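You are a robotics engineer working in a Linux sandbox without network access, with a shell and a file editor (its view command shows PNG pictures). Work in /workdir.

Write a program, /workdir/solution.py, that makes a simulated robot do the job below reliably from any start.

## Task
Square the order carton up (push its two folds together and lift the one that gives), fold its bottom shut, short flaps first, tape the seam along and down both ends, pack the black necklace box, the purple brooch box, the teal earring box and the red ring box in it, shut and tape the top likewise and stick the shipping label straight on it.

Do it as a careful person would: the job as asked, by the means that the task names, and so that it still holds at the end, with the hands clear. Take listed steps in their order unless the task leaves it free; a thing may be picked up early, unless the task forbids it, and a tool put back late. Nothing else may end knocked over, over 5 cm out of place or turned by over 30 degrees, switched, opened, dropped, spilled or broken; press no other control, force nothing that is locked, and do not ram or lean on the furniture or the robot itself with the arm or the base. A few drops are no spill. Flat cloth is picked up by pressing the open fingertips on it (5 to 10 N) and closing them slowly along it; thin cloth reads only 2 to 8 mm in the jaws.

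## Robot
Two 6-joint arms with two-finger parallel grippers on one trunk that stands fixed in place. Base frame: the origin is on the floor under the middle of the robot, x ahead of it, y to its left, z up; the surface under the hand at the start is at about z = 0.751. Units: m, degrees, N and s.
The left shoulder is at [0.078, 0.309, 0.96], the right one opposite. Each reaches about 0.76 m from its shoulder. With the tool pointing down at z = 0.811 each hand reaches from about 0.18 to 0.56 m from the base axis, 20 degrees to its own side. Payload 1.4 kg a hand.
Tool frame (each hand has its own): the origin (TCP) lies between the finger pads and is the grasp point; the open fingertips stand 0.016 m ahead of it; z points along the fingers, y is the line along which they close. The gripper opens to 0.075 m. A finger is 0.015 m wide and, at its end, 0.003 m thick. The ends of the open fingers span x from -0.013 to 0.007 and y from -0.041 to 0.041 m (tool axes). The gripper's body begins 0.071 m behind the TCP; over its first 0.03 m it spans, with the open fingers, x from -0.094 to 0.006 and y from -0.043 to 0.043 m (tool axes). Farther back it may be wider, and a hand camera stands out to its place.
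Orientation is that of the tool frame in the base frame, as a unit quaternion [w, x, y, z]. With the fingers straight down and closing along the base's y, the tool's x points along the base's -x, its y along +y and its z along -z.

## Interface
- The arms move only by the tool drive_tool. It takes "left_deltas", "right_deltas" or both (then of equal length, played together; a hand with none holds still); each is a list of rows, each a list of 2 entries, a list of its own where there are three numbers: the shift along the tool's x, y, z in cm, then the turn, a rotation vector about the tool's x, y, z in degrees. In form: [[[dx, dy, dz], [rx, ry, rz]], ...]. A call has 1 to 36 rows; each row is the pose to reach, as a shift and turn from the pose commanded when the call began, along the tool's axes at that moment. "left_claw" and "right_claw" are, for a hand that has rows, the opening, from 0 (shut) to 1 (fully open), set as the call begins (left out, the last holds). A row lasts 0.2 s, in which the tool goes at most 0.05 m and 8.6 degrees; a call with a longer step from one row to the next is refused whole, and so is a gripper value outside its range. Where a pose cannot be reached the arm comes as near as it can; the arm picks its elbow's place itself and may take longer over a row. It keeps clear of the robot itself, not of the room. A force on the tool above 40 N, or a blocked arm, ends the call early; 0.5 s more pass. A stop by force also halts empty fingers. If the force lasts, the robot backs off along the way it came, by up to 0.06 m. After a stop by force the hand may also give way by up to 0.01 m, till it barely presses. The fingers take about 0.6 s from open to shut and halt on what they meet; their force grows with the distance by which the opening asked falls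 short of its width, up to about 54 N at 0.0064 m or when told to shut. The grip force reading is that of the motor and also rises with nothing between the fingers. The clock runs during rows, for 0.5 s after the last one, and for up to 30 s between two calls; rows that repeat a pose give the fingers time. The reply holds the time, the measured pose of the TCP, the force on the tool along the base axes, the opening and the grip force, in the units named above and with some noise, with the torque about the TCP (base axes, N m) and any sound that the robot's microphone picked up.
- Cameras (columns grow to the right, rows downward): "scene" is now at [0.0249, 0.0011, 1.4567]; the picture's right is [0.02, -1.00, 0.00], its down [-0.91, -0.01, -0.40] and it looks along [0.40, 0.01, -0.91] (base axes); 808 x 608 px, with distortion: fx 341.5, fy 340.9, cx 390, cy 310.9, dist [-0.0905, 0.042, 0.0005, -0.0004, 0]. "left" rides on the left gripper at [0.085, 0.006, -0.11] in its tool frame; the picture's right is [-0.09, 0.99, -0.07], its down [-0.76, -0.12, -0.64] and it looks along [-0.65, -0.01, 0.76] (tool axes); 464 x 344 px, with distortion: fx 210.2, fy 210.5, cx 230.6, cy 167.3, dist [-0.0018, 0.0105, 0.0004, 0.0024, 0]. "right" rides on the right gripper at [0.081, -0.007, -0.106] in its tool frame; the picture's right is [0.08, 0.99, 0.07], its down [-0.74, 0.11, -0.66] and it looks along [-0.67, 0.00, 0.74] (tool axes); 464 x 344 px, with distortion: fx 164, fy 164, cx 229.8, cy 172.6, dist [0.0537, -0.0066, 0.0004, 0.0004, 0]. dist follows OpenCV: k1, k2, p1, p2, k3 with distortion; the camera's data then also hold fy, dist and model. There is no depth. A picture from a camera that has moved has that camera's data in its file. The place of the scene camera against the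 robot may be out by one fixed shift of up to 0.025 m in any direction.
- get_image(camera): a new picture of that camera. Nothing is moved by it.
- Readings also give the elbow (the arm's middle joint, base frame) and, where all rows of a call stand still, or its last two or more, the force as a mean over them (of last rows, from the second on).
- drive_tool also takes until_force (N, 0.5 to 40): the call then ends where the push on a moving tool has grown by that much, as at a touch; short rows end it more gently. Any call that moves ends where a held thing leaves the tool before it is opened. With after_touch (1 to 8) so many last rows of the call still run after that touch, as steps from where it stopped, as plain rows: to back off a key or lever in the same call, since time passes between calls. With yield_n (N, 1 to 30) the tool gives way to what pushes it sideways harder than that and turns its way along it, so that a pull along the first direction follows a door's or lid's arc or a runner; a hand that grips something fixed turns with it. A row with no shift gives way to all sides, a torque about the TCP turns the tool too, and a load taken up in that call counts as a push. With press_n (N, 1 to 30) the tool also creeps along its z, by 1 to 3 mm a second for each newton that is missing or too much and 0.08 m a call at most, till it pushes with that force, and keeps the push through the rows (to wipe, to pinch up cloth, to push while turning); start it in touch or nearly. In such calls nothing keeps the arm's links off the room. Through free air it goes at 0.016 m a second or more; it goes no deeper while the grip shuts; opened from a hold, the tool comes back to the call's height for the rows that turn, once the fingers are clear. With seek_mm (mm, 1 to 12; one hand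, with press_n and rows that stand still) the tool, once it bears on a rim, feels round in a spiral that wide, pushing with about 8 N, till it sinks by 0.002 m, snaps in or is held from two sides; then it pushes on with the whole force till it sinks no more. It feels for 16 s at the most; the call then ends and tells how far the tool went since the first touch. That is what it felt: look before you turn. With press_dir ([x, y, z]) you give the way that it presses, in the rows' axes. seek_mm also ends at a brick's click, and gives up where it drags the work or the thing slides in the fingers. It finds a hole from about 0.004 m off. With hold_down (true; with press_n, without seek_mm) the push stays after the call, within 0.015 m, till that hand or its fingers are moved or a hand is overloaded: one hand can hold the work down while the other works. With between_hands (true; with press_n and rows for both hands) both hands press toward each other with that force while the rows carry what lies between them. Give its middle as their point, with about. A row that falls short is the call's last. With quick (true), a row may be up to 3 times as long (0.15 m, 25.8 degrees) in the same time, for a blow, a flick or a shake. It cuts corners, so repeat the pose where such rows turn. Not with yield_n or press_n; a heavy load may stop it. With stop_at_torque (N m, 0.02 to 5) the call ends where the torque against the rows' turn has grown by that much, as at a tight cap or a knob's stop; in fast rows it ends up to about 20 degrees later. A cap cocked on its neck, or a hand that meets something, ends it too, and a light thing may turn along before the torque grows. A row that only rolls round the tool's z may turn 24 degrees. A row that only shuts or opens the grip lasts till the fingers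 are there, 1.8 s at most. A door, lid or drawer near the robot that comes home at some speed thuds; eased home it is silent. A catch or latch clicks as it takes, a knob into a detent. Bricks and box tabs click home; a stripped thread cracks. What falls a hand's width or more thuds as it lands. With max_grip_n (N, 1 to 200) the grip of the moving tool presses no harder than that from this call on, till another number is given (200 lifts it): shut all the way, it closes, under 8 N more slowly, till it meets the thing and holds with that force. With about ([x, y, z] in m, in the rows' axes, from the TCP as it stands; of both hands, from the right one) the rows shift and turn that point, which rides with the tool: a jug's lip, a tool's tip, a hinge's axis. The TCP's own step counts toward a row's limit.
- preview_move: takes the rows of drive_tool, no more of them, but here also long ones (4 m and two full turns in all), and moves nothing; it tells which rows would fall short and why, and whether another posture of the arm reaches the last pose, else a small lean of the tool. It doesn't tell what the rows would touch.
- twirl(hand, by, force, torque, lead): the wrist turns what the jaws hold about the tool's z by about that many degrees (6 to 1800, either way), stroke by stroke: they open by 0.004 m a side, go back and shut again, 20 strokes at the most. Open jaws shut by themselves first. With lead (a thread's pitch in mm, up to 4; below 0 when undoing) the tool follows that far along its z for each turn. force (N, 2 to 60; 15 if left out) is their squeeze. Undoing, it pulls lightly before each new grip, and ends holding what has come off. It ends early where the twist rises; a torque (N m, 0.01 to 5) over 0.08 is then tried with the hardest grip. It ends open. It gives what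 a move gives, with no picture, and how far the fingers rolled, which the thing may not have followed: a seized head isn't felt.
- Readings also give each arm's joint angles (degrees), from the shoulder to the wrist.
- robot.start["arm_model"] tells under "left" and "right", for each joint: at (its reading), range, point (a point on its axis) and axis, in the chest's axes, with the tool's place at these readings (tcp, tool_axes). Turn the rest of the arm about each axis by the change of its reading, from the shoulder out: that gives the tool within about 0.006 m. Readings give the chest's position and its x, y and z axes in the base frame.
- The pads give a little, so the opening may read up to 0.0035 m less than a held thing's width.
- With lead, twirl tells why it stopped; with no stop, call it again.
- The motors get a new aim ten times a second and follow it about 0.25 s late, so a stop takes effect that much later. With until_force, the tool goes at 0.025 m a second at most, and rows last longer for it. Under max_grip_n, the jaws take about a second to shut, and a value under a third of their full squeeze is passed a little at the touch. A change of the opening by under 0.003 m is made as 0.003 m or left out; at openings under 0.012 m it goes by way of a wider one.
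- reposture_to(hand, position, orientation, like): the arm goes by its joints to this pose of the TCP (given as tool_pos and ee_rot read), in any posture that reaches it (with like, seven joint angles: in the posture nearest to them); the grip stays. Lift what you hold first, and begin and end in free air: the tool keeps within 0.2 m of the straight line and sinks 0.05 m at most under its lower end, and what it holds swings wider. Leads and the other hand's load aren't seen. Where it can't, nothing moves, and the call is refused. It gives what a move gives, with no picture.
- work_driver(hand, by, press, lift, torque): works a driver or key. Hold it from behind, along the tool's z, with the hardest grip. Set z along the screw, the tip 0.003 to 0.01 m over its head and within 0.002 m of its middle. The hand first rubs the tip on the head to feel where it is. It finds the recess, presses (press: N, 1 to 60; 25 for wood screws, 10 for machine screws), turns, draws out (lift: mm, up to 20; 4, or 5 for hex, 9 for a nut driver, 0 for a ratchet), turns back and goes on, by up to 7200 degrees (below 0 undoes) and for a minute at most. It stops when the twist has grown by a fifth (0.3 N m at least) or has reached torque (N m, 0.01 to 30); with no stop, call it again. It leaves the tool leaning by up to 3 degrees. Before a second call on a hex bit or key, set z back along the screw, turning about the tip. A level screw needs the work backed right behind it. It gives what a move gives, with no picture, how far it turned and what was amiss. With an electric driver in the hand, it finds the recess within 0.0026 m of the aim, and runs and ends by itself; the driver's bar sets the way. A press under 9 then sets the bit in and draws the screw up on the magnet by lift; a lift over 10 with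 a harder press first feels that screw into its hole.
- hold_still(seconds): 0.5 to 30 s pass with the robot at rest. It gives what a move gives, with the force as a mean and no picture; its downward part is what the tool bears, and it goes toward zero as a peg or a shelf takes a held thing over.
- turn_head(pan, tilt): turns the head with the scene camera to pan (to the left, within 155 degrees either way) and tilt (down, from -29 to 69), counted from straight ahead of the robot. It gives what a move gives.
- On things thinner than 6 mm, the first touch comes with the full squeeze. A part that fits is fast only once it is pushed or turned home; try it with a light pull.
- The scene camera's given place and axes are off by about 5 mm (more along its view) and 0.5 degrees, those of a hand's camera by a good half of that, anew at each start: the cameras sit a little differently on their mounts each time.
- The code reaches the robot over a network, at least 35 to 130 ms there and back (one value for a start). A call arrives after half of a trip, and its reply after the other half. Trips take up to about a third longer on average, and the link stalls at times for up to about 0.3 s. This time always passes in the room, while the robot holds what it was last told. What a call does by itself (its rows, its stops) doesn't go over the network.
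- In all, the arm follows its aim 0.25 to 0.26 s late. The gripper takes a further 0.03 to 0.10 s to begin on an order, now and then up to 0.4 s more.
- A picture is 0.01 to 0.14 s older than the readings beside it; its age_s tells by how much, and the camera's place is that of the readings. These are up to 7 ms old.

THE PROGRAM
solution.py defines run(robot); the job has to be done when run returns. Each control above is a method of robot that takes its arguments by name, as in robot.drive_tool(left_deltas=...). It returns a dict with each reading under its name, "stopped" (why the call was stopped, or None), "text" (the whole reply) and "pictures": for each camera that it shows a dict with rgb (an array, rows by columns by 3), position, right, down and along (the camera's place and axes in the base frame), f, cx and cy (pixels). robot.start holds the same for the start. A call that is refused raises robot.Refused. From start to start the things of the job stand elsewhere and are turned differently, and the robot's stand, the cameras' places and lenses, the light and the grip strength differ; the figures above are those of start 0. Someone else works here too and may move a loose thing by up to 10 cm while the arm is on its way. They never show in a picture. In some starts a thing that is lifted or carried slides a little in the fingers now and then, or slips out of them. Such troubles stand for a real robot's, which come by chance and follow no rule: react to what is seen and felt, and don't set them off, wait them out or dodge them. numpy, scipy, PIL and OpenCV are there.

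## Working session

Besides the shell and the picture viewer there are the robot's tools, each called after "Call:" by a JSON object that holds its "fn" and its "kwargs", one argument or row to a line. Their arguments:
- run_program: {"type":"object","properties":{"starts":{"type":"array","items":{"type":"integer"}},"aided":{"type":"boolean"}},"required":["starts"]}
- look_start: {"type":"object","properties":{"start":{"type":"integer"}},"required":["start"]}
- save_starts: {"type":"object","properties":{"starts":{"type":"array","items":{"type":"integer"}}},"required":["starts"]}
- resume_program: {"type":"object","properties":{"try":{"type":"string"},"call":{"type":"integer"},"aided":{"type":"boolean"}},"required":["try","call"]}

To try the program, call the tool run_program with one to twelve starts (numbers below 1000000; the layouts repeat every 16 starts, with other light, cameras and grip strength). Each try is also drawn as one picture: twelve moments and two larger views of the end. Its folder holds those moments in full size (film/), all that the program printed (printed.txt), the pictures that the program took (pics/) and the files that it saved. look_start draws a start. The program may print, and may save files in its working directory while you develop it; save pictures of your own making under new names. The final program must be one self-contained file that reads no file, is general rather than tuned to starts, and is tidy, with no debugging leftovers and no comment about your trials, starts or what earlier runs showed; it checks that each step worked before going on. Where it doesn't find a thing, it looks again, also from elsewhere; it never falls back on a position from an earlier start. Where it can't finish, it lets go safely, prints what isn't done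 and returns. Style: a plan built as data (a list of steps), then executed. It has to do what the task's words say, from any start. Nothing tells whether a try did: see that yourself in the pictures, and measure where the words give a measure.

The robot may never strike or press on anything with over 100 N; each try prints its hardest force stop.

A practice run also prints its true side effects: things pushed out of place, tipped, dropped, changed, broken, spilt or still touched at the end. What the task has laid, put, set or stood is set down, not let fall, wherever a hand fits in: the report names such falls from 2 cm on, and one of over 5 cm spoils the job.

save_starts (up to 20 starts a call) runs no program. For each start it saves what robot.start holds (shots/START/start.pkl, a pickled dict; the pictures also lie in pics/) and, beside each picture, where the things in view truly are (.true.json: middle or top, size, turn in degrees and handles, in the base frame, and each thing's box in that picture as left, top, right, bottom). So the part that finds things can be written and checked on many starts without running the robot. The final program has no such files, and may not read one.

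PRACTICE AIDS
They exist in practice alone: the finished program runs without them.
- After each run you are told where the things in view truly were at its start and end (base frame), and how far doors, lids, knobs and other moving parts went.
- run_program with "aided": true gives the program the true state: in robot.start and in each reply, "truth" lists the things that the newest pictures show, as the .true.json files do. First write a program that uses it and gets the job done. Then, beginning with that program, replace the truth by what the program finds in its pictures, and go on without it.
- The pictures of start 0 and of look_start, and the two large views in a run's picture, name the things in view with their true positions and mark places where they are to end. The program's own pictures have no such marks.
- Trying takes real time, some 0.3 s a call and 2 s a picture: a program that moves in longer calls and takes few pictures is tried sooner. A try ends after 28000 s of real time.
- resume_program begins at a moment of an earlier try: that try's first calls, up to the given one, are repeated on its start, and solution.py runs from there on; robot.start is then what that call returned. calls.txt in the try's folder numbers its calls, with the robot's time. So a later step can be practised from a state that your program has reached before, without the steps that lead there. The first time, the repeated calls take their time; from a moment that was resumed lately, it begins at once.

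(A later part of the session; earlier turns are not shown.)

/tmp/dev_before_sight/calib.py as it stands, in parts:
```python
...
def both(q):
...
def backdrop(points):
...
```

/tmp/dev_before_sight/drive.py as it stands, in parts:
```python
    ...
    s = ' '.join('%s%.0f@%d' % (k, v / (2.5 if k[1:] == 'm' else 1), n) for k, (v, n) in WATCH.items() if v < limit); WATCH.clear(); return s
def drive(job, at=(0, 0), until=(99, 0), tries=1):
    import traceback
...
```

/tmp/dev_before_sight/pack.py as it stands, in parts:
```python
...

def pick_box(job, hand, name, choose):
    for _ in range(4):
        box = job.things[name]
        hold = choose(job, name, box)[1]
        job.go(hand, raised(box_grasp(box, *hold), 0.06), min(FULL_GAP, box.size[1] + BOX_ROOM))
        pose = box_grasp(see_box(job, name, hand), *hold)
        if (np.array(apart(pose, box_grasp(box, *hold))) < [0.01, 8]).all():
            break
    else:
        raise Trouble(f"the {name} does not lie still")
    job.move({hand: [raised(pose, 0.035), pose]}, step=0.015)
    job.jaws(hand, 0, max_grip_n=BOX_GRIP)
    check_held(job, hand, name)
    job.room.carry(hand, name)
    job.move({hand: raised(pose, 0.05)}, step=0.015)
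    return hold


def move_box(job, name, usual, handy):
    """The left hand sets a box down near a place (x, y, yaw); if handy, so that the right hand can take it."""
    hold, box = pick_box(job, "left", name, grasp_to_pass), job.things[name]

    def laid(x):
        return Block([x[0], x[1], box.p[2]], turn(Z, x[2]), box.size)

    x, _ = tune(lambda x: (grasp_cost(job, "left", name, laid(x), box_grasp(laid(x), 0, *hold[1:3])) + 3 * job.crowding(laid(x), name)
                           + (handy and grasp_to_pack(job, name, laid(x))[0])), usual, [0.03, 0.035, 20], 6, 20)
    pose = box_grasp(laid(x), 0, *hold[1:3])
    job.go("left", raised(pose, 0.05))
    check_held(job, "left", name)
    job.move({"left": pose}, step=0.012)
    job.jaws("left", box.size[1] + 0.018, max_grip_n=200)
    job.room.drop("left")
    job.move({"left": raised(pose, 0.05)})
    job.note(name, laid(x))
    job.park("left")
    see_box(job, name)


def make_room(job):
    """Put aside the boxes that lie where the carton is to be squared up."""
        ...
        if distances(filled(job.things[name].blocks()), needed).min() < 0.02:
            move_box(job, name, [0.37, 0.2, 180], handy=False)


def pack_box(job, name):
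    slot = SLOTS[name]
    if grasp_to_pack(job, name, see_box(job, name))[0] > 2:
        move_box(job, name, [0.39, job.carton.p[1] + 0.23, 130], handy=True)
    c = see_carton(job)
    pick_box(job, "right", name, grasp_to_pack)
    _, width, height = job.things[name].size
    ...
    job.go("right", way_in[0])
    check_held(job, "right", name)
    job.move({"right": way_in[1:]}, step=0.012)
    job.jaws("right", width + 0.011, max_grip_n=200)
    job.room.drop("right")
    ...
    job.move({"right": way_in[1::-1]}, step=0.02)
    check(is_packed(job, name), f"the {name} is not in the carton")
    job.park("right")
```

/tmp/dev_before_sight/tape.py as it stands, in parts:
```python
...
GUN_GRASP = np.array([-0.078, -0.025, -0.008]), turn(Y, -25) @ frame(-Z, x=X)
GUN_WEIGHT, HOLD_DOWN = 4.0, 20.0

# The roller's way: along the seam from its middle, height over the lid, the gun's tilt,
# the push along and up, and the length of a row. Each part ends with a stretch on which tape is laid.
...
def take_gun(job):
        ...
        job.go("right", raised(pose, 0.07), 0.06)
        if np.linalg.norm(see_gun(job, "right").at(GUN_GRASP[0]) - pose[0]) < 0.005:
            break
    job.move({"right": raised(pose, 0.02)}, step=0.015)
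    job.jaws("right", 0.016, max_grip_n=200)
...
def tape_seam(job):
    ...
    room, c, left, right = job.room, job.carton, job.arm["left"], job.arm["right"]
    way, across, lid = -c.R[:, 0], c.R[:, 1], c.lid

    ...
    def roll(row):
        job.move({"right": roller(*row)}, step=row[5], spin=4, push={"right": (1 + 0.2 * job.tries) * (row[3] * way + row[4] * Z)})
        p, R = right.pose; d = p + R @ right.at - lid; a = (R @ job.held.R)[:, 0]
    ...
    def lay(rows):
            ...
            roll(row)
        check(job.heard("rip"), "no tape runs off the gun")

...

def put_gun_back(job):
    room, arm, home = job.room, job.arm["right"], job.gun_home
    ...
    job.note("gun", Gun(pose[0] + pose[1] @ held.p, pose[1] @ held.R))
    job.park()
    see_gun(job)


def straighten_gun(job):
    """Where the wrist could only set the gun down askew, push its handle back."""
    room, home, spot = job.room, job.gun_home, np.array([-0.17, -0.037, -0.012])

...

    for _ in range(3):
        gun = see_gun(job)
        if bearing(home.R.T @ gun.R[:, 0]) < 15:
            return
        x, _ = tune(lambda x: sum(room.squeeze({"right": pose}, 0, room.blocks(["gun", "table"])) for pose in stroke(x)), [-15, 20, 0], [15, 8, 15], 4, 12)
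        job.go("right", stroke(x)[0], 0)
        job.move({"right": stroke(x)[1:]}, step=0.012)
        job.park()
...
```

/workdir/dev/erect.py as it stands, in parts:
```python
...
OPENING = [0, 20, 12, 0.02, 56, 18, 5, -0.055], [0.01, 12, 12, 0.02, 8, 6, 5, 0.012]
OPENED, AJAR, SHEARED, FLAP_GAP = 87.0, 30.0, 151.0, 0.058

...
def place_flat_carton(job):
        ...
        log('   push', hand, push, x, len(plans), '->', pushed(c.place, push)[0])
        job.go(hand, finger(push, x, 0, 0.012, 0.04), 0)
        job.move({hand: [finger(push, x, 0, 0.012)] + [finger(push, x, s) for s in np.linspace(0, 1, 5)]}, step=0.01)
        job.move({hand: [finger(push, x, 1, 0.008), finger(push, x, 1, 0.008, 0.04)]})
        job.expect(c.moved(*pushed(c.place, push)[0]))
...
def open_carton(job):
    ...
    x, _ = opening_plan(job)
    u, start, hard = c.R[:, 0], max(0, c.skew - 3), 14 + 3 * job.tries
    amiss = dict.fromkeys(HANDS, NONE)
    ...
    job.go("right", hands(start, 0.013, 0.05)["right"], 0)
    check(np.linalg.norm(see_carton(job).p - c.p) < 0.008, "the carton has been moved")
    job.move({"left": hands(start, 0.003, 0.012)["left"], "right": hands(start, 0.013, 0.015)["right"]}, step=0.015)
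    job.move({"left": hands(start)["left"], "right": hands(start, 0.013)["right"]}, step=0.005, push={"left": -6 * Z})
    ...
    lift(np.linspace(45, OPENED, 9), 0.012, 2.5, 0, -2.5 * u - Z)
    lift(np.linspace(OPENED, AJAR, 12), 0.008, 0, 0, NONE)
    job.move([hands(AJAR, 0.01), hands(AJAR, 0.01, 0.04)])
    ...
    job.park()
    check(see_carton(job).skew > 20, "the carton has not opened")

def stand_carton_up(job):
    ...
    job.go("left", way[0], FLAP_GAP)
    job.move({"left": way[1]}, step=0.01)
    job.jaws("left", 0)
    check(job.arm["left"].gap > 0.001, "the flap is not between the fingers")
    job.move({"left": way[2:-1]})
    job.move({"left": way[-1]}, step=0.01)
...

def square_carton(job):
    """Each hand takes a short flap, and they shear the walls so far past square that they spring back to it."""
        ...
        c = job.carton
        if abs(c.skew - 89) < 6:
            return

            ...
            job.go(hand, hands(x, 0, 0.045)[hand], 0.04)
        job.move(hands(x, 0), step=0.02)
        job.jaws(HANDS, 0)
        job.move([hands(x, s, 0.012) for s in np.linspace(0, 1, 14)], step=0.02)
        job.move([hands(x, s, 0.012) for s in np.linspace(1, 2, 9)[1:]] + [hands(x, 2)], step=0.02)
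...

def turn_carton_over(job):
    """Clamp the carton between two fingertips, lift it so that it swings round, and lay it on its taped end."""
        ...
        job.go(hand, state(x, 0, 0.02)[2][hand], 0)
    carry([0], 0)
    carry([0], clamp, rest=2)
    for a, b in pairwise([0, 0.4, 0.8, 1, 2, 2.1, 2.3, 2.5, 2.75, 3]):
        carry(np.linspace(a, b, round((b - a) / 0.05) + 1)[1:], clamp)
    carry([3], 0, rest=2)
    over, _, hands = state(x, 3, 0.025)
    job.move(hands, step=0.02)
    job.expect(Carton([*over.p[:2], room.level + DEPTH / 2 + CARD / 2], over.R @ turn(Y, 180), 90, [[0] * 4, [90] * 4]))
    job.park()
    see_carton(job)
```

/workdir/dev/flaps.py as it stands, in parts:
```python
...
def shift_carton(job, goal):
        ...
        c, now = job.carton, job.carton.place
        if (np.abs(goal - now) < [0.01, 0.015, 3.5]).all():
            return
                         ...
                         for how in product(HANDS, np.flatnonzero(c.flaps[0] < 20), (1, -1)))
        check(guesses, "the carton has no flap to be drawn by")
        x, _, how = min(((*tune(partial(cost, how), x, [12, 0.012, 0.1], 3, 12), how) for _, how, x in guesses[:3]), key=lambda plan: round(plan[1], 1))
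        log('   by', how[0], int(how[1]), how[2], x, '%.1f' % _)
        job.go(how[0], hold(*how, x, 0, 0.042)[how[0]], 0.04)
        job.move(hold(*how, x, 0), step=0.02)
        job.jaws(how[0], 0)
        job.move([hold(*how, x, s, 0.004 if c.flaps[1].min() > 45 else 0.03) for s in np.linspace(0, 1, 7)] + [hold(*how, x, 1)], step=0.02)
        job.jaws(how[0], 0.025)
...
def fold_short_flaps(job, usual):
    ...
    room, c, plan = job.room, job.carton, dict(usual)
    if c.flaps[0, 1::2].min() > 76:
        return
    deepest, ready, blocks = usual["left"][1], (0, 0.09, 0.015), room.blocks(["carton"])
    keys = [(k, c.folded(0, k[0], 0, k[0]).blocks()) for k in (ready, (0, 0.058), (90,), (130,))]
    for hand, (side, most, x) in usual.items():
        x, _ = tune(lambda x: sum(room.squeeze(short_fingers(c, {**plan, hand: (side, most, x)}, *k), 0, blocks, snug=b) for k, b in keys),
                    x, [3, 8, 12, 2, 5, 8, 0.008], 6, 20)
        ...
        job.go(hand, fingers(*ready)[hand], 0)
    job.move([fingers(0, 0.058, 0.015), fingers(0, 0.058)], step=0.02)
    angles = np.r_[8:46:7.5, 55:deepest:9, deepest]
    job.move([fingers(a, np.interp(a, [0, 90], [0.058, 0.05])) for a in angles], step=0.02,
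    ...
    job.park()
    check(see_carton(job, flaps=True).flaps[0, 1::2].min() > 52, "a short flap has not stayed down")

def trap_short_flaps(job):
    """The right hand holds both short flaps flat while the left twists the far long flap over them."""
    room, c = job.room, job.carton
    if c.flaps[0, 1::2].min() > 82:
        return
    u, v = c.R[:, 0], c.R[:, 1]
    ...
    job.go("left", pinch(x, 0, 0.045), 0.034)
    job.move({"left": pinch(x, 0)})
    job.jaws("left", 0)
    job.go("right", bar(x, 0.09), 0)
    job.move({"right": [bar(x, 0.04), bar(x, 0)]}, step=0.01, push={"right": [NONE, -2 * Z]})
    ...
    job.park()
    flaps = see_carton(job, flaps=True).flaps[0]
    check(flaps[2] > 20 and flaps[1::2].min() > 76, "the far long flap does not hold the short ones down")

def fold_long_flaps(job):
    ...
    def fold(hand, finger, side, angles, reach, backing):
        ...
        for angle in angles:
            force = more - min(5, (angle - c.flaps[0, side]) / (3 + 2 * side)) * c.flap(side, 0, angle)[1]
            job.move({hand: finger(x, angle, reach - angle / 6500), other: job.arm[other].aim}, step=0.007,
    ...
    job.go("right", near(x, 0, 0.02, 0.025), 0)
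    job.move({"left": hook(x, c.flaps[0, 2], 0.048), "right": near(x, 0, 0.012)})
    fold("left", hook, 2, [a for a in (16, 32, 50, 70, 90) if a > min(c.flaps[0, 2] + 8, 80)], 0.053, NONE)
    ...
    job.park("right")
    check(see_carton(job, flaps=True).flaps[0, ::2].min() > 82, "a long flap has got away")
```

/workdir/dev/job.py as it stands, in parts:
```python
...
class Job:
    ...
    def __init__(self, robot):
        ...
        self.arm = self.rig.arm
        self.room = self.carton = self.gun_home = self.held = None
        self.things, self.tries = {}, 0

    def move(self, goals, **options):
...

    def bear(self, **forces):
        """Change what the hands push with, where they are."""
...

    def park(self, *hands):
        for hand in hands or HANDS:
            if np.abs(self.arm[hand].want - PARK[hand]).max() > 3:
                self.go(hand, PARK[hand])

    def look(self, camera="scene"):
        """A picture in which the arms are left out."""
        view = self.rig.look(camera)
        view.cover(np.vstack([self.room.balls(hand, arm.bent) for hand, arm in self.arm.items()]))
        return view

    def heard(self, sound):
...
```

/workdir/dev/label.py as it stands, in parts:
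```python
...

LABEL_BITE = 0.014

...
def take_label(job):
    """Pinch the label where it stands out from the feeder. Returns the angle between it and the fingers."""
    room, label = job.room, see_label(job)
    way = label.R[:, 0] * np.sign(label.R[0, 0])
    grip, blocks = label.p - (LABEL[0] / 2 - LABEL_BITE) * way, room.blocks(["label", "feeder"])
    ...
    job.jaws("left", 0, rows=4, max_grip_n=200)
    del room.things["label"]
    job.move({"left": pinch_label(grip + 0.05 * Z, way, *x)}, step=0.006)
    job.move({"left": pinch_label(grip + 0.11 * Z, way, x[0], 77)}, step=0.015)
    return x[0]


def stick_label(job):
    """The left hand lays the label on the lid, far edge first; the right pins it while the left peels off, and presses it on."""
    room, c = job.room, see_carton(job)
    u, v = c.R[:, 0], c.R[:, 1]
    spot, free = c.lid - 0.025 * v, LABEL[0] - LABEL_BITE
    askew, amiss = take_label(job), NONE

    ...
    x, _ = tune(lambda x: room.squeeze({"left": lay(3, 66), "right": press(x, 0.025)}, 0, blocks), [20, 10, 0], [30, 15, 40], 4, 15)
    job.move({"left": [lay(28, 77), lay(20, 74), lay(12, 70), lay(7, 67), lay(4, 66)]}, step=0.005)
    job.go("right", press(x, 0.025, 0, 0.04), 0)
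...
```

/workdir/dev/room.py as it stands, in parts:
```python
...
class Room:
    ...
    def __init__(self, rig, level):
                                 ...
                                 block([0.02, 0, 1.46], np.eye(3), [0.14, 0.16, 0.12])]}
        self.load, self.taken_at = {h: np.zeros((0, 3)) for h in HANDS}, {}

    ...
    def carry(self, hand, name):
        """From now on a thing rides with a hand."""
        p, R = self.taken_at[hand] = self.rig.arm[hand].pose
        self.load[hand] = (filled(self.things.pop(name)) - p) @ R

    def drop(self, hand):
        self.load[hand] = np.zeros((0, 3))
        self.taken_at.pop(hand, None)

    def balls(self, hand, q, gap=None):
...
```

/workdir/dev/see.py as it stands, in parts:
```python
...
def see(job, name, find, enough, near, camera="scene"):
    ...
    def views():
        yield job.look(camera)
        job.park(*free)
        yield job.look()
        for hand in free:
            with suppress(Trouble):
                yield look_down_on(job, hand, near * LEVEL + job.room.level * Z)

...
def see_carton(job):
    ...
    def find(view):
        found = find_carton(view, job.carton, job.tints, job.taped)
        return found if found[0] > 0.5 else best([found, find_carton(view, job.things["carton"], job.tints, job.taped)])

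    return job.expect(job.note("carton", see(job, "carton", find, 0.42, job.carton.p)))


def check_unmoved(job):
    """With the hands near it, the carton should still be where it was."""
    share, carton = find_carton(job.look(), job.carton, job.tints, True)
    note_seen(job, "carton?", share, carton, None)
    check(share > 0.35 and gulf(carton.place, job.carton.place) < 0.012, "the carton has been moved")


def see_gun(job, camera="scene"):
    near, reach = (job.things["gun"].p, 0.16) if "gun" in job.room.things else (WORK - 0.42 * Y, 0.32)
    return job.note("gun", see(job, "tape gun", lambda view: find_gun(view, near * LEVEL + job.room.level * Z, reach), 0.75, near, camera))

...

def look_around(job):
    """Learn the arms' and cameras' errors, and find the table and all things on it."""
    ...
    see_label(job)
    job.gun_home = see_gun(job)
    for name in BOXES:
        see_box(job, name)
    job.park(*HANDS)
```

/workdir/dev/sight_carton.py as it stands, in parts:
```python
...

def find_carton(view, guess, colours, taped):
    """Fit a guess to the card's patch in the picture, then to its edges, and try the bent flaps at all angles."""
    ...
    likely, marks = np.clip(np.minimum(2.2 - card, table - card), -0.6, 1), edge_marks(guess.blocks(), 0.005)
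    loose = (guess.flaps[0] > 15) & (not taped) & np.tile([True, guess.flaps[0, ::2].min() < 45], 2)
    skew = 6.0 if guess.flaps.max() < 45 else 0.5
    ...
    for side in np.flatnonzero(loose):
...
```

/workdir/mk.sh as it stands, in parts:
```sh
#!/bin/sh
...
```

```bash
cd /workdir && cat > /tmp/e.py <<'EOF'
from sub import sub
# room
sub('room', "self.load, self.taken_at = {h: np.zeros((0, 3)) for h in HANDS}, {}", "self.load, self.carried = {h: np.zeros((0, 3)) for h in HANDS}, {}")
sub('room', """        p, R = self.taken_at[hand] = self.rig.arm[hand].pose
        self.load[hand] = (filled(self.things.pop(name)) - p) @ R
""", """        p, R = self.rig.arm[hand].pose
        self.load[hand], self.carried[hand] = (filled(self.things.pop(name)) - p) @ R, name
""")
sub('room', """        self.load[hand] = np.zeros((0, 3))
        self.taken_at.pop(hand, None)
""", """        self.load[hand], self.rig.arm[hand].weight = np.zeros((0, 3)), 0.0
        self.carried.pop(hand, None)
""")
# job
sub('job', """        self.room = self.carton = self.gun_home = self.held = None
        self.things, self.tries = {}, 0
""", """        self.room = Room(self.rig, 0.75)
        self.view = self.tints = self.carton = self.gun_home = self.held = self.hold = None
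        self.things, self.troubles = {}, []
""")
sub('job', """    def bear(self""", """    def pinch(self, *hands):
        self.jaws(hands, 0)
        check(all(self.arm[h].gap > 0.001 for h in hands), "a flap is not between the fingers")

    def bear(self""")
sub('job', """        view = self.rig.look(camera)
        view.cover(np.vstack([self.room.balls(hand, arm.bent) for hand, arm in self.arm.items()]))
        return view
""", """        self.view = self.rig.look(camera)
        self.view.cover(np.vstack([self.room.balls(hand, arm.bent) for hand, arm in self.arm.items()]))
        return self.view
""")
# carton finder
sub('sight_carton', '''def find_carton(view, guess, colours, taped):''', '''def taped(view, carton, colours):
    """How much of the middle line of the carton's top has the tape's colour."""
    top = carton.lid + FLAP * Z * (carton.flaps[0].max() < 15)
    seam = top + np.array(list(product(np.linspace(-0.095, 0.095, 13), (-0.012, 0.012), [0]))) @ carton.R.T
    return np.mean(sample(view.planes, view.project(seam))[:, 2] > colours[0, 1] + 0.2) * (carton.R[2, 2] > 0.9)


def find_carton(view, guess, colours):''')
sub('sight_carton', "(guess.flaps[0] > 15) & (not taped) & np.tile", "(guess.flaps[0] > 15) & np.tile")
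sub('sight_carton', """    for side in np.flatnonzero(loose):
        carton = max(""", """    if taped(view, carton, colours) > 0.25:
        return fit_edges(view, carton.folded(90, 90, 90, 90).shifted, [0.005, 0.005, 2, 2] + [0.2] * 4, (3, 2, 2)) if loose.any() else (0, carton)
    for side in np.flatnonzero(loose):
        carton = max(""")
# see
sub('see', """        found = find_carton(view, job.carton, job.tints, job.taped)
        return found if found[0] > 0.5 else best([found, find_carton(view, job.things["carton"], job.tints, job.taped)])

    return job.expect(job.note("carton", see(job, "carton", find, 0.42, job.carton.p)))
""", """        found = find_carton(view, job.carton, job.tints)
        return found if found[0] > 0.5 and not job.troubles else best([found, find_carton(view, job.things["carton"], job.tints)])

    job.expect(job.note("carton", see(job, "carton", find, 0.42, job.carton.p)))
    follow_the_rest(job)
    return job.carton


def follow_the_rest(job):
    \"\"\"Keep track of the boxes and the gun as far as the last picture shows them.\"\"\"
    floor = job.room.level * Z
    for name, thing in job.things.items():
        if name in BOXES and name in job.room.things:
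            score, box = find_box(job.view, name, thing.size, thing.p * LEVEL + floor, 0.11)
            if score > 2 and np.linalg.norm(box.p - thing.p) > 0.01:
                note_seen(job, name, score, box, job.view, True)
                job.note(name, box)
    if "gun" in job.room.things:
        score, gun = find_gun(job.view, job.things["gun"].p * LEVEL + floor, 0.11)
        if score > 0.85 and np.linalg.norm(gun.p - job.things["gun"].p) > 0.01:
            note_seen(job, "tape gun", score, gun, job.view, True)
            note_gun(job, gun)
""")
sub('see', """    share, carton = find_carton(job.look(), job.carton, job.tints, True)
    note_seen(job, "carton?", share, carton, None)
    check(share > 0.35 and gulf(carton.place, job.carton.place) < 0.012, "the carton has been moved")
""", """    there, carton = find_carton(job.look(), job.carton, job.tints)
    here, _ = fit_edges(job.view, job.carton.shifted, [0.002, 0.002, 1, 1] + [0.5] * 4, (2, 2))
    note_seen(job, "carton", there, carton, job.view, 'here %.2f gulf %.0f' % (here, 1000 * gulf(carton.place, job.carton.place)))
    check(gulf(carton.place, job.carton.place) < 0.01 or there < here + 0.06, "the carton has been moved")


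def note_gun(job, gun):
    \"\"\"If the gun has been moved while it lay on the table, the place where it belongs has moved with it.\"\"\"
    home, last = job.gun_home, job.things.get("gun")
    if home is None:
        job.gun_home = gun
    elif "gun" in job.room.things and np.linalg.norm(gun.p - last.p) > 0.03:
        job.gun_home = Gun(home.p + gun.p - last.p, gun.R @ last.R.T @ home.R)
    return job.note("gun", gun)
""")
sub('see', """    return job.note("gun", see(job, "tape gun\"""", """    return note_gun(job, see(job, "tape gun\"""")
sub('see', "    job.gun_home = see_gun(job)\n", "    see_gun(job)\n")
sub('see', "    job.park(*HANDS)\n", "    job.park()\n")
sub('see', """        job.park(*free)
""", """        for hand in free:
            job.park(hand)
""")
sub('see', '''def look_around(job):''', '''def see_held_label(job, way):
    """The label in the left hand, which should point a certain way."""
    p, R = job.arm["left"].pose
    for _ in range(2):
        share, label = find_held_label(job.rig.look("scene"), p + R @ TIP, way)
        note_seen(job, "label", share, label, job.view, 'droop %.0f' % math.degrees(math.asin(-label.R[2, 0])))
        if share > 0.3:
            return label
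    raise Trouble("the label is not in the hand")


def look_around(job):''')
# erect
sub('erect', """        job.go(hand, finger(push, x, 0, 0.012, 0.04), 0)
""", """        job.go(hand, finger(push, x, 0, 0.012, 0.04), 0)
        check_unmoved(job)
""")
sub('erect', "14 + 3 * job.tries", "14 + 3 * job.troubles.count(STILL_FLAT)")
sub('erect', '"the carton has not opened")', 'STILL_FLAT)')
sub('erect', "OPENED, AJAR,", 'STILL_FLAT = "the carton has not opened"\nOPENED, AJAR,', 0)
sub('erect', 'np.linspace(STILL_FLAT = "the carton has not opened"\nOPENED, AJAR,', 'np.linspace(OPENED, AJAR,')
sub('erect', """    check(np.linalg.norm(see_carton(job).p - c.p) < 0.008, "the carton has been moved")
""", """    check_unmoved(job)
""")
sub('erect', """    job.move({"left": way[1]}, step=0.01)
    job.jaws("left", 0)
    check(job.arm["left"].gap > 0.001, "the flap is not between the fingers")
""", """    check_unmoved(job)
    job.move({"left": way[1]}, step=0.01)
    job.pinch("left")
""")
sub('erect', """        job.move(hands(x, 0), step=0.02)
        job.jaws(HANDS, 0)
""", """        check_unmoved(job)
        job.move(hands(x, 0), step=0.02)
        job.pinch(*HANDS)
""")
sub('erect', """    carry([0], 0)
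    carry([0], clamp, rest=2)
""", """    check_unmoved(job)
    carry([0], 0)
    carry([0], clamp, rest=2)
    over, _, hands = state(x, 3, 0.025)
    job.expect(Carton([*over.p[:2], room.level + DEPTH / 2 + CARD / 2], over.R @ turn(Y, 180), 90, [[0] * 4, [90] * 4]))
""")
sub('erect', """    over, _, hands = state(x, 3, 0.025)
    job.move(hands, step=0.02)
    job.expect(Carton([*over.p[:2], room.level + DEPTH / 2 + CARD / 2], over.R @ turn(Y, 180), 90, [[0] * 4, [90] * 4]))
    job.park()
    see_carton(job)
""", """    job.move(hands, step=0.02)
    job.park()
    see_carton(job)
""")
sub('erect', "        if abs(c.skew - 89) < 6:\n", "        if is_square(job):\n")
sub('erect', "def square_carton(job):", '''def is_square(job):
    return job.carton.R[2, 2] > 0.9 and abs(job.carton.skew - 89) < 6


def square_carton(job):''')
sub('erect', "def turn_carton_over(job):", '''def is_turned_over(job):
    return job.carton.flaps[1].min() > 45


def turn_carton_over(job):''')
# flaps
sub('flaps', "        if (np.abs(goal - now) < [0.01, 0.015, 3.5]).all():", "        if (np.abs(goal - now) < [0.01, 0.015, 3.5]).all() or c.flaps[0].min() >= 20:")
sub('flaps', """        check(guesses, "the carton has no flap to be drawn by")
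""", "")
sub('flaps', """        job.move(hold(*how, x, 0), step=0.02)
        job.jaws(how[0], 0)
        job.move([hold(*how, x, s, 0.004 if c.flaps[1].min() > 45 else 0.03)""", """        check_unmoved(job)
        job.move(hold(*how, x, 0), step=0.02)
        job.pinch(how[0])
        job.move([hold(*how, x, s, 0.004 if is_turned_over(job) else 0.03)""")
sub('flaps', """    if c.flaps[0, 1::2].min() > 76:
        return
    deepest, ready, blocks = usual["left"][1], (0, 0.09, 0.015), room.blocks(["carton"])
""", """    deepest, ready, blocks = usual["left"][1], (0, 0.09, 0.015), room.blocks(["carton"])
    if c.flaps[0, 1::2].min() > deepest - 100 or c.flaps[0, 2] > 20:
        return
""")
sub('flaps', """    job.move([fingers(0, 0.058, 0.015), fingers(0, 0.058)], step=0.02)
""", """    check_unmoved(job)
    job.move([fingers(0, 0.058, 0.015), fingers(0, 0.058)], step=0.02)
""")
sub('flaps', "see_carton(job, flaps=True).flaps[0, 1::2].min() > 52", "see_carton(job).flaps[0, 1::2].min() > deepest - 100")
sub('flaps', "    if c.flaps[0, 1::2].min() > 82:\n", "    if c.flaps[0, 2] > 20:\n")
sub('flaps', """    job.move({"left": pinch(x, 0)})
    job.jaws("left", 0)
""", """    check_unmoved(job)
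    job.move({"left": pinch(x, 0)})
    job.pinch("left")
""")
sub('flaps', """    flaps = see_carton(job, flaps=True).flaps[0]
    check(flaps[2] > 20 and flaps[1::2].min() > 76, "the far""", """    check(see_carton(job).flaps[0, 2] > 20, "the far""")
sub('flaps', "min(5, (angle - c.flaps[0, side]) / (3 + 2 * side))", "np.clip((angle - c.flaps[0, side]) / (3 + 2 * side), 0, 5)")
sub('flaps', """    job.move({"left": hook(x, c.flaps[0, 2], 0.048),""", """    check_unmoved(job)
    job.move({"left": hook(x, c.flaps[0, 2], 0.048),""")
sub('flaps', "see_carton(job, flaps=True).flaps[0, ::2].min() > 82", "see_carton(job).flaps[0, ::2].min() > 72")
# tape
sub('tape', "GUN_WEIGHT, HOLD_DOWN = 4.0, 20.0\n", 'GUN_WEIGHT, HOLD_DOWN = 4.0, 20.0\nNO_TAPE = "no tape runs off the gun"\n')
sub('tape', '"no tape runs off the gun")', 'NO_TAPE)')
sub('tape', "(1 + 0.2 * job.tries) * (row[3] * way + row[4] * Z)", "harder * (row[3] * way + row[4] * Z)")
sub('tape', "way, across, lid = -c.R[:, 0], c.R[:, 1], c.lid", "way, across, lid, harder = -c.R[:, 0], c.R[:, 1], c.lid, 1 + 0.2 * job.troubles.count(NO_TAPE)")
sub('tape', """.at(GUN_GRASP[0]) - pose[0]) < 0.005:
            break
""", """.at(GUN_GRASP[0]) + 0.07 * Z - arm.aim[0]) < 0.006:
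            break
    else:
        raise Trouble("the tape gun does not lie still")
""")
sub('tape', """def straighten_gun(job):
    \"\"\"Where the wrist could only set the gun down askew, push its handle back.\"\"\"
""", """def is_gun_home(job):
    gun, home = job.things["gun"], job.gun_home
    return np.linalg.norm(gun.p - home.p) < 0.035 and abs(bearing(home.R.T @ gun.R[:, 0])) < 20


def bring_gun_home(job):
    gun, home = see_gun(job), job.gun_home
    if np.linalg.norm(gun.p - home.p) > 0.03 or bearing(home.R.T @ gun.R[:, 0]) < -15:
        take_gun(job)
        put_gun_back(job)


def straighten_gun(job):
    \"\"\"Where the wrist could only set the gun down askew, push its handle back.\"\"\"
""")
s=open('/workdir/dev/tape.py').read()
i=s.index('    room, home, spot = job.room, job.gun_home')
s=s[:i]+'''    room, gun, home, spot = job.room, job.things["gun"], job.gun_home, np.array([-0.17, -0.037, -0.012])
    if bearing(home.R.T @ gun.R[:, 0]) < 15:
        return

    def stroke(x):
        R = leaning(turn(Z, x[0]) @ X, x[1]) @ turn(Z, x[2])
        start, end = (touch(g.at(spot - off * Y), g.R[:, 1], R) for g, off in ((gun, 0.015), (home, 0.005)))
        return [raised(start, 0.06), start, end, raised(blend(end, start, 0.1), 0.005), raised(end, 0.06)]

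    x, _ = tune(lambda x: sum(room.squeeze({"right": pose}, 0, room.blocks(["gun", "table"])) for pose in stroke(x)), [-15, 20, 0], [15, 8, 15], 4, 12)
    job.go("right", stroke(x)[0], 0)
    job.move({"right": stroke(x)[1:]}, step=0.012)
    job.note("gun", home)
    job.park()
    see_gun(job)
'''
open('/workdir/dev/tape.py','w').write(s)
# pack
s=open('/workdir/dev/pack.py').read()
i,j=s.index('def pick_box'),s.index('def make_room')
s=s[:i]+'''def pick_box(job, hand, name, choose):
    for _ in range(4):
        box = job.things[name]
        job.hold = choose(job, name, box)[1]
        job.go(hand, raised(box_grasp(box, *job.hold), 0.06), min(FULL_GAP, box.size[1] + BOX_ROOM))
        seen = see_box(job, name, hand)
        box = job.note(name, max((seen.shifted([0, 0, way]) for way in grasp_ways(seen)), key=lambda alike: np.sum(alike.R * box.R)))
        pose = box_grasp(box, *job.hold)
        if (np.array(apart(raised(pose, 0.06), job.arm[hand].aim)) < [0.01, 8]).all():
            break
    else:
        raise Trouble(f"the {name} does not lie still")
    job.move({hand: [raised(pose, 0.035), pose]}, step=0.015)
    job.jaws(hand, 0, max_grip_n=BOX_GRIP)
    check_held(job, hand, name)
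    job.room.carry(hand, name)
    job.move({hand: raised(pose, 0.05)}, step=0.015)


def set_box_down(job, hand, usual=None, handy=False):
    """Set the held box down near a place (x, y, yaw), or near where it was; if handy, so that the right hand can pack it."""
    name = job.room.carried[hand]
    box, (way, *hold) = job.things[name], job.hold[:3]

    def laid(x):
        return Block([x[0], x[1], box.p[2]], turn(Z, x[2]), box.size)

    def cost(x):
        return (grasp_cost(job, hand, name, laid(x), box_grasp(laid(x), 0, *hold)) + 3 * job.crowding(laid(x), name)
                + (handy and grasp_to_pack(job, name, laid(x))[0]))

    x, _ = tune(cost, usual or [*box.p[:2], bearing(box.R[:, 0]) + way], [0.03, 0.035, 20], 6, 20)
    pose = box_grasp(laid(x), 0, *hold)
    job.go(hand, raised(pose, 0.05))
    check_held(job, hand, name)
    job.move({hand: pose}, step=0.012)
    job.jaws(hand, box.size[1] + 0.018, max_grip_n=200)
    job.room.drop(hand)
    job.note(name, laid(x))
    job.move({hand: raised(pose, 0.05)})
    job.park(hand)
    see_box(job, name)


'''+s[j:]
open('/workdir/dev/pack.py','w').write(s)
sub('pack', """            move_box(job, name, [0.37, 0.2, 180], handy=False)
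""", """            pick_box(job, "left", name, grasp_to_pass)
            set_box_down(job, "left", [0.37, 0.2, 180])


def is_packed(job, name):
    c = job.carton

    def find(view):
        score, box = find_box(view, name, job.things[name].size, c.p * LEVEL + (job.room.level + 2 * CARD) * Z, LENGTH / 2)
        return score * (np.abs((box.p - c.p) @ c.R)[:2] < [LENGTH / 2, WIDTH / 2]).all(), box

    try:
        return bool(see(job, name, find, 1.3, c.p, "right"))
    except Trouble:
        return False
    finally:
        job.park("right")
""")
sub('pack', """        move_box(job, name, [0.39, job.carton.p[1] + 0.23, 130], handy=True)
    c = see_carton(job)
""", """        pick_box(job, "left", name, grasp_to_pass)
        set_box_down(job, "left", [0.39, c.p[1] + 0.23, 130], handy=True)
""")
sub('pack', "    slot = SLOTS[name]\n", "    slot, c = SLOTS[name], job.carton\n")
sub('pack', """    check_held(job, "right", name)
    job.move({"right": way_in[1:]}""", """    check_held(job, "right", name)
    check_unmoved(job)
    job.move({"right": way_in[1:]}""")
sub('pack', """    check(is_packed(job, name), f"the {name} is not in the carton")
    job.park("right")
""", "")
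# label
sub('label', "LABEL_BITE = 0.014", "LABEL_BITE, DROOP = 0.014, 28")
sub('label', """    \"\"\"Pinch the label where it stands out from the feeder. Returns the angle between it and the fingers.\"\"\"
    room, label = job.room, see_label(job)
""", """    \"\"\"Pinch the label where it stands out from the feeder.\"\"\"
    if "left" in job.room.carried:
        return
    check("label" in job.room.things, "the label is no longer on its feeder")
    room, label = job.room, see_label(job)
""")
sub('label', """    del room.things["label"]
""", """    room.carry("left", "label")
    job.hold = x[0]
""")
sub('label', """    return x[0]


def stick_label""", """

def is_labelled(job):
    c = job.carton
    try:
        label = see(job, "label", lambda view: find_label(view, c.lid, 0.05, c.place[2] + np.arange(-30, 31, 6)), 1.5, c.p)
    except Trouble:
        return False
    return abs(bearing(c.R.T @ label.R[:, 0])) < 8


def stick_label""")
sub('label', """    room, c = job.room, see_carton(job)
    u, v""", """    room, c = job.room, job.carton
    u, v""")
sub('label', "askew, amiss = take_label(job), NONE", "askew, amiss = job.hold, NONE")
sub('label', """    for _ in range(3):
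        job.move({"left": lay(28, 77, 0.02 * Z)})
        p, R = job.arm["left"].pose
        far_edge, yaw = see_held_label(job, p + R @ TIP, u)
        error, twist = (far_edge - spot - LABEL[0] / 2 * u) * LEVEL, yaw - bearing(u)
        if np.linalg.norm(error) < 0.004 and abs(twist) < 1.5:
""", """    job.go("left", lay(DROOP, 77, 0.045 * Z))
    check_unmoved(job)
    for _ in range(3):
        job.move({"left": lay(DROOP, 77, 0.02 * Z)})
        label = see_held_label(job, u)
        error, twist = (label.p - spot + LABEL[0] / 2 * (label.R[:, 0] - u)) * LEVEL, bearing(c.R.T @ label.R[:, 0])
        if np.linalg.norm(error) < 0.006 and abs(twist) < 2.5:
""")
sub('label', """    job.move({"left": [lay(28, 77), lay(20""", """    room.drop("left")
    job.move({"left": [lay(DROOP, 77), lay(20""")
sub('label', """    job.park()
    see_label(job)
""", """    job.park()
    see_carton(job)
""")
EOF
PYTHONPATH=. python3 /tmp/e.py
cat > dev/main.py <<'EOF'


# ---------------------------------------------------------------- the plan


def place_carton(job, usual):
    """Bring the standing carton to its usual place, or as far round the right shoulder from there as it takes to be free."""
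    shoulder, c = job.arm["right"].kin.base * LEVEL, see_carton(job)
    places = {swing: shoulder + turn(Z, swing) @ (usual - shoulder) + swing * Z for swing in range(-12, 25, 2)}
    shift_carton(job, places[min(places, key=lambda swing: job.crowding(c.moved(*places[swing]), want=0.04) + abs(swing) / 40)])


# Each step is a list of actions, which pass over what is done already, and the test that it has worked.
Step = namedtuple("Step", "what actions worked")
TAPING = [fold_long_flaps, take_gun, tape_seam, put_gun_back]
PLAN = [
    Step("find the things", [look_around], knows_all_things),
    Step("square the carton up", [make_room, place_flat_carton, open_carton, stand_carton_up, square_carton], is_square),
    Step("shut and tape its bottom",
         [partial(fold_short_flaps, usual=TUCKING), partial(place_carton, usual=FOR_THE_BOTTOM), *TAPING], is_taped),
    Step("turn it over", [turn_carton_over], is_turned_over),
    *(Step(f"pack the {name}", [partial(place_carton, usual=FOR_PACKING), partial(pack_box, name=name)], partial(is_packed, name=name))
      for name in BOXES),
    Step("shut and tape its top",
         [partial(place_carton, usual=FOR_THE_TOP), partial(fold_short_flaps, usual=BENDING), trap_short_flaps, *TAPING], is_taped),
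    Step("stick the shipping label on it", [take_label, stick_label], is_labelled),
    Step("leave the tape gun as it lay", [bring_gun_home, straighten_gun], is_gun_home),
]
TRIES = 5


def let_go(job):
    """After trouble: take the hands off everything and set down what they still hold."""
    room, mishaps = job.room, (Trouble, job.rig.robot.Refused)
    for hand in ("right", "left"):
        arm = job.arm[hand]
        if arm.gap < 0.008 and room.carried.get(hand) != "label":
            room.drop(hand)
        if job.is_parked(hand):
            continue
        with suppress(*mishaps):
            job.bear(**{hand: NONE})
            if hand not in room.carried:
                job.jaws(hand, arm.gap + 0.015, max_grip_n=200)
        with suppress(*mishaps):
            arm.at, up = TIP, raised(arm.aim, 0.05)
            job.rig.swing({hand: up if arm.margin(up) > 0 else arm.want + LIFT}, step=0.02)
    for hand, name in list(room.carried.items()):
        if name == "gun":
            put_gun_back(job)
        elif name in BOXES:
            set_box_down(job, hand)
    with suppress(*mishaps):
        job.park("right")
    job.park()


def attempt(job, step):
    """Do a step. After trouble, let go, look how things stand and go on from there."""
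    job.troubles = []
    while len(job.troubles) < TRIES:
        try:
            if job.troubles:
                let_go(job)
                look_again(job)
                if step.worked(job):
                    return True
            for action in step.actions:
                action(job)
            check(step.worked(job), "the pictures do not show it done")
            return True
        except (Trouble, job.rig.robot.Refused) as trouble:
            job.troubles.append(str(trouble))
    return False


def run(robot):
    job = Job(robot)
    for k, step in enumerate(PLAN):
        if not attempt(job, step):
            with suppress(Trouble, robot.Refused):
                let_go(job)
            print(f"Given up, because {job.troubles[-1]}. Not done: {'; '.join(later.what for later in PLAN[k:])}.")
            return
    print("The order is packed, taped and labelled.")
EOF
cat > /tmp/e.py <<'EOF'
from sub import sub
sub('job', """    def park(self, *hands):
        for hand in hands or HANDS:
            if np.abs(self.arm[hand].want - PARK[hand]).max() > 3:
""", """    def is_parked(self, hand):
        return np.abs(self.arm[hand].want - PARK[hand]).max() < 3

    def park(self, *hands):
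        for hand in hands or HANDS:
            if not self.is_parked(hand):
""")
open('/workdir/dev/see.py','a').write('''

def knows_all_things(job):
    return all(name in job.things for name in BOXES)


def look_again(job):
    if knows_all_things(job):
        see_carton(job)
        see_gun(job)
''')
sub('tape', "def put_gun_back(job):", '''def is_taped(job):
    carton = see_carton(job)
    return taped(job.view, carton, job.tints) > 0.8


def put_gun_back(job):''')
EOF
PYTHONPATH=. python3 /tmp/e.py
cat > dev/truesight.py <<'EOF'

def is_dry(job): return hasattr(type(getattr(job.rig.robot, '_r', job.rig.robot)), 'DRY')
def t_carton(job, like=None):
    c = true_carton(job.rig, 'bottom'); like = like or job.carton
    if c.R[2, 2] < -0.7: c = true_carton(job.rig, 'top')
    if c.R[2, 2] > 0.7 and like and c.R[:, 0] @ like.R[:, 0] < 0: c = Carton(c.p, c.R @ turn(Z, 180), c.skew, c.flaps[:, [2, 3, 0, 1]])
    return c
def t_block(name, size, dyaw=90):
    t = TRUTH[name]; return Block(np.array(t['centre']) + OFF, turn(Z, t['yaw'] + dyaw), size)
def note_seen(job, name, score, thing, view, more=''):
    s = '  SEE %s %s %.2f %s y%.0f' % (name, view.camera[0], score, _i(1000 * thing.p[:2]), bearing(thing.R[:, 0])); car = 'carton' in name
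    if car: s += ' sk%.0f %s' % (thing.skew, _i(thing.flaps[0]))
    if TRUTH:
        t = t_carton(job, thing) if car else true_gun() if 'gun' in name else t_block('shipping label' if name == 'label' else name, thing.size); per = 360 if car or 'gun' in name else 90 if 'red' in name else 180
        s += ' ERR %s %.1f' % (_i(1000 * (thing.p - t.p)), (bearing(thing.R[:, 0]) - bearing(t.R[:, 0]) + per / 2) % per - per / 2)
        if car: s += ' sk%.0f %s' % (thing.skew - t.skew, _i(thing.flaps[0] - t.flaps[0]))
    log(s, more)
def go_dry():
    def see_held_gun(job): job.held = Gun(-GUN_GRASP[1].T @ GUN_GRASP[0], GUN_GRASP[1].T); return job.held
    def see_held_label(job, way):
        p, R = job.arm['left'].pose; S = turn(Z, bearing(way)) @ turn(Y, DROOP); return Block(p + R @ TIP + S[:, 0] * 0.043, S, LABEL)
    globals().update(see_held_gun=see_held_gun, see_held_label=see_held_label, see_carton=lambda job: job.carton, check_unmoved=lambda job: None, see_gun=lambda job, *a: job.things['gun'],
                     see_box=lambda job, name, *a: job.things[name], see_label=lambda job: job.things['label'])
def furnish(job, z0, points):
    job.room = Room(job.rig, z0); job.things = {}
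    for name in BOXES: job.note(name, t_block(name, BOXES[name]))
    label = job.note('label', t_block('shipping label', LABEL)); way = label.R[:, 0] * np.sign(label.R[0, 0])
    f = job.note('feeder', Block(label.p + 0.026 * way - 0.0375 * Z, label.R, FEEDER))
    job.room.things['back'] = [backdrop(points)]
    job.gun_home = job.note('gun', true_gun())
    job.expect(t_carton(job))
EOF
python3 - <<'EOF'
s=open('/workdir/dev/drive.py').read()
i=s.index('def drive(')
s=s[:i]+'''class Enough(Exception): pass
def drive(job, at=(0, 0), until=(99, 0)):
    import traceback
    def wrap(k, i, action):
        name = getattr(action, 'func', action).__name__
        def wrapped(job):
            if i is not None and not job.troubles:
                if (k, i) < at: return
                if (k, i) >= until: raise Enough
            t = time.process_time(); log('>>', k, '-' if i is None else i, name)
            try:
                if (k, i) in FORCE: FORCE.pop((k, i))(job)
                r = (job.park() or True) if i is None and is_dry(job) else action(job)
            except (Trouble, job.rig.robot.Refused) as e:
                tb = traceback.extract_tb(e.__traceback__); log('TROUBLE', name, e, [f.lineno for f in tb][1:3], tb[1].line[:90]); print('TROUBLE', k, name, e, '#%d' % _N[0]) if _LOG else None
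                if _LOG: job.rig.look('scene')
                raise
            if w := watched(): log('   WATCH', w)
            if r is not None and not r: log('   NO'); print('NO', k, name)
            if i is not None: mark(job, '%s %.1f s' % (name, time.process_time() - t), (k, i + 1))
            return r
        return wrapped
    plain = {n: globals()[n] for n in ('let_go', 'look_again')}
    with suppress(Enough):
        for k, step in list(enumerate(PLAN))[at[0]:]:
            globals().update({n: wrap(k, None, f) for n, f in plain.items()})
            if not attempt(job, Step(step.what, [wrap(k, i, a) for i, a in enumerate(step.actions)], wrap(k, None, step.worked))):
                with suppress(Trouble, job.rig.robot.Refused): let_go(job)
                print('GIVEN UP', k); return
        log('ALL DONE'); print('ALL DONE') if _LOG else None
def run(robot):
    if hasattr(type(robot), 'DRY') and not RESUME:
        n = int(sys.argv[1]) % 16 if len(sys.argv) > 1 else 3; job, at = resumed(robot, (60 + n // 8, 16 + n), 42); at = (1, 0)
    elif RESUME: job, at = resumed(robot, *RESUME)
    else: job, at = Job(Counted(robot)), (0, 0); note_truth(robot.start)
    if is_dry(job): watch(job); go_dry(); globals().update(TRIES=1)
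    drive(job, AT or at, UNTIL)
    if BYE: job.rig.swing(both(np.array([-100., -20, 60, 0, 0, 0]))); bye(job.rig)
def fail(job): raise Trouble('forced')
RESUME, AT, UNTIL, FORCE, BYE = None, None, (99, 0), {}, False
'''
open('/workdir/dev/drive.py','w').write(s)
EOF
T=70 ./mk.sh
```

```text
>> 1 0 make_room
>> 1 1 place_flat_carton
>> 1 2 open_carton
>> 1 3 stand_carton_up
   grasp [ 56.31   23.435  10.903  -0.061   0.409  -0.191 -64.679]
>> 1 4 square_carton
   square [  51.671   30.176    2.518   -5.156    0.802   -0.576    0.005   -0.01     0.424   -0.137 -134.091]
>> 1 - is_square
>> 2 0 fold_short_flaps
>> 2 1 place_carton
   by left 0 1 [55.   0.   1.1] 0.0
>> 2 2 fold_long_flaps
>> 2 3 take_gun
>> 2 4 tape_seam
>> 2 5 put_gun_back
   WATCH rm3@2271
>> 2 - is_taped
>> 3 0 turn_carton_over
  tune turn_carton_over [38 43 -25 44 38 -20 39 3 -10 44 23 -11 52 0.498 -0.186] 30.3 
>> 3 - is_turned_over
>> 4 0 place_carton
   by right 0 1 [25.   0.   1.1] 0.0
>> 4 1 pack_box
>> 4 - is_packed
>> 5 0 place_carton
>> 5 1 pack_box
   WATCH rm3@2444
>> 5 - is_packed
>> 6 0 place_carton
>> 6 1 pack_box
>> 6 - is_packed
>> 7 0 place_carton
>> 7 1 pack_box
>> 7 - is_packed
>> 8 0 place_carton
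   by right 0 1 [25.   0.   1.1] 0.0
>> 8 1 fold_short_flaps
  tune fold_short_flaps [41 -1 -6 -4 -1 2 0.002] 3.6 3:rsnug1@137
>> 8 2 trap_short_flaps
>> 8 3 fold_long_flaps
>> 8 4 take_gun
   WATCH rm3@2188
>> 8 5 tape_seam
>> 8 6 put_gun_back
   WATCH rm3@2271
>> 8 - is_taped
>> 9 0 take_label
>> 9 1 stick_label
  tune stick_label [11 43 13] 4.1 0:arms-0
>> 9 - is_labelled
>> 10 0 bring_gun_home
>> 10 1 straighten_gun
>> 10 - is_gun_home
ALL DONE
dry ok: 343 calls, 615 s
```

```bash
cd /workdir && grep -h "tune turn_c\|tune stick" runs/06[5-7]*/log.txt /tmp/dry*.txt | cut -c1-150
```

```text
  tune turn_carton_over [25 59 -16 39 70 -21 36 12 -15 36 53 -18 51 0.499 -0.208] 103.9 2:lsnug4@72
  tune turn_carton_over [34 45 -18 51 32 -17 35 6 -12 49 39 -11 59 0.503 -0.174] 43.4 
  tune turn_carton_over [34 52 -17 41 59 -24 47 4 -12 48 56 -21 49 0.498 -0.192] 52.5 5:l>feede11
  tune turn_carton_over [34 37 -20 44 43 -20 49 6 -21 59 52 -17 47 0.496 -0.207] 47.6 0:lsnug8@72,rm8 1:rm6
  tune turn_carton_over [38 36 -19 36 38 -11 40 11 -13 50 29 -9 52 0.496 -0.168] 6.3 1:lm8
```

```bash
cd /workdir && grep -l "tune turn_c" runs/06[5-7]*/log.txt /tmp/dry*.txt; cat > /tmp/x.py <<'EOF'
_cr=Job.crowding; _n=[0]
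def cr(job,thing,name='carton',want=0.03):
    c=_cr(job,thing,name,want)
    if sys._getframe(3).f_code.co_name=='tune' and sys._getframe(5).f_code.co_name=='turn_carton_over' and _n[0]<3:
        _n[0]+=1; P=filled(thing.blocks(),0.04); s=job.room.space(P,name); i=s.argmin()
        log('CR',c,s[i],P[i],{n:round(float(distances(P,np.array(b)).min()),3) for n,b in job.room.things.items()})
    return c
Job.crowding=cr
EOF
for n in 3 1 6; do X=/tmp/x.py D=$n T=70 ./mk.sh "UNTIL=(4,0)" | grep "CR\|turn_c"; done
```

```text
runs/066_start43/log.txt
runs/066_start44/log.txt
runs/067_start37/log.txt
runs/067_start38/log.txt
runs/067_start39/log.txt
>> 3 0 turn_carton_over
CR 6.902636299070099 -0.009409303055126106 [ 0.236 -0.129  0.806] {'table': 0.033, 'robot': 0.076, 'black necklace box': 0.198, 'purple brooch box': 0.075, 'teal earring box': 0.13, 'red ring box': 0.
CR 56.65262427737676 -0.0829019063719022 [ 0.165 -0.186  0.801] {'table': 0.028, 'robot': 0.005, 'black necklace box': 0.253, 'purple brooch box': 0.124, 'teal earring box': 0.178, 'red ring box': 0.2
CR 0 0.0770756709447165 [ 0.544 -0.301  0.775] {'table': 0.002, 'robot': 0.182, 'black necklace box': 0.255, 'purple brooch box': 0.154, 'teal earring box': 0.179, 'red ring box': 0.29, 'label': 0.203
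  tune turn_carton_over [38 43 -25 44 38 -20 39 3 -10 44 23 -11 52 0.498 -0.186] 30.3 
>> 3 0 turn_carton_over
CR 0 0.03155525366802773 [ 0.328 -0.017  0.803] {'table': 0.033, 'robot': 0.076, 'black necklace box': 0.116, 'purple brooch box': 0.032, 'teal earring box': 0.094, 'red ring box': 0.174, 'label': 0.0
CR 2.7373501098020343 0.005182591297529515 [ 0.165 -0.186  0.802] {'table': 0.028, 'robot': 0.005, 'black necklace box': 0.17, 'purple brooch box': 0.074, 'teal earring box': 0.139, 'red ring box': 0.
CR 0 0.09931516498413408 [ 0.454 -0.119  0.745] {'table': 0.002, 'robot': 0.182, 'black necklace box': 0.198, 'purple brooch box': 0.115, 'teal earring box': 0.135, 'red ring box': 0.217, 'label': 0.1
>> 3 0 turn_carton_over
CR 10.888938527963294 -0.019497587504763714 [ 0.248 -0.141  0.817] {'table': 0.033, 'robot': 0.088, 'black necklace box': 0.214, 'purple brooch box': 0.098, 'teal earring box': 0.173, 'red ring box': 
CR 72.9776369139949 -0.09814042416680557 [ 0.167 -0.165  0.812] {'table': 0.028, 'robot': 0.007, 'black necklace box': 0.244, 'purple brooch box': 0.125, 'teal earring box': 0.195, 'red ring box': 0.2
CR 0 0.07954068162404154 [ 0.34  -0.23   0.846] {'table': 0.002, 'robot': 0.18, 'black necklace box': 0.266, 'purple brooch box': 0.12, 'teal earring box': 0.176, 'red ring box': 0.283, 'label': 0.201
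  tune turn_carton_over [41 60 -20 44 52 -27 45 8 -11 46 46 -17 48 0.492 -0.207] 48.9 
```

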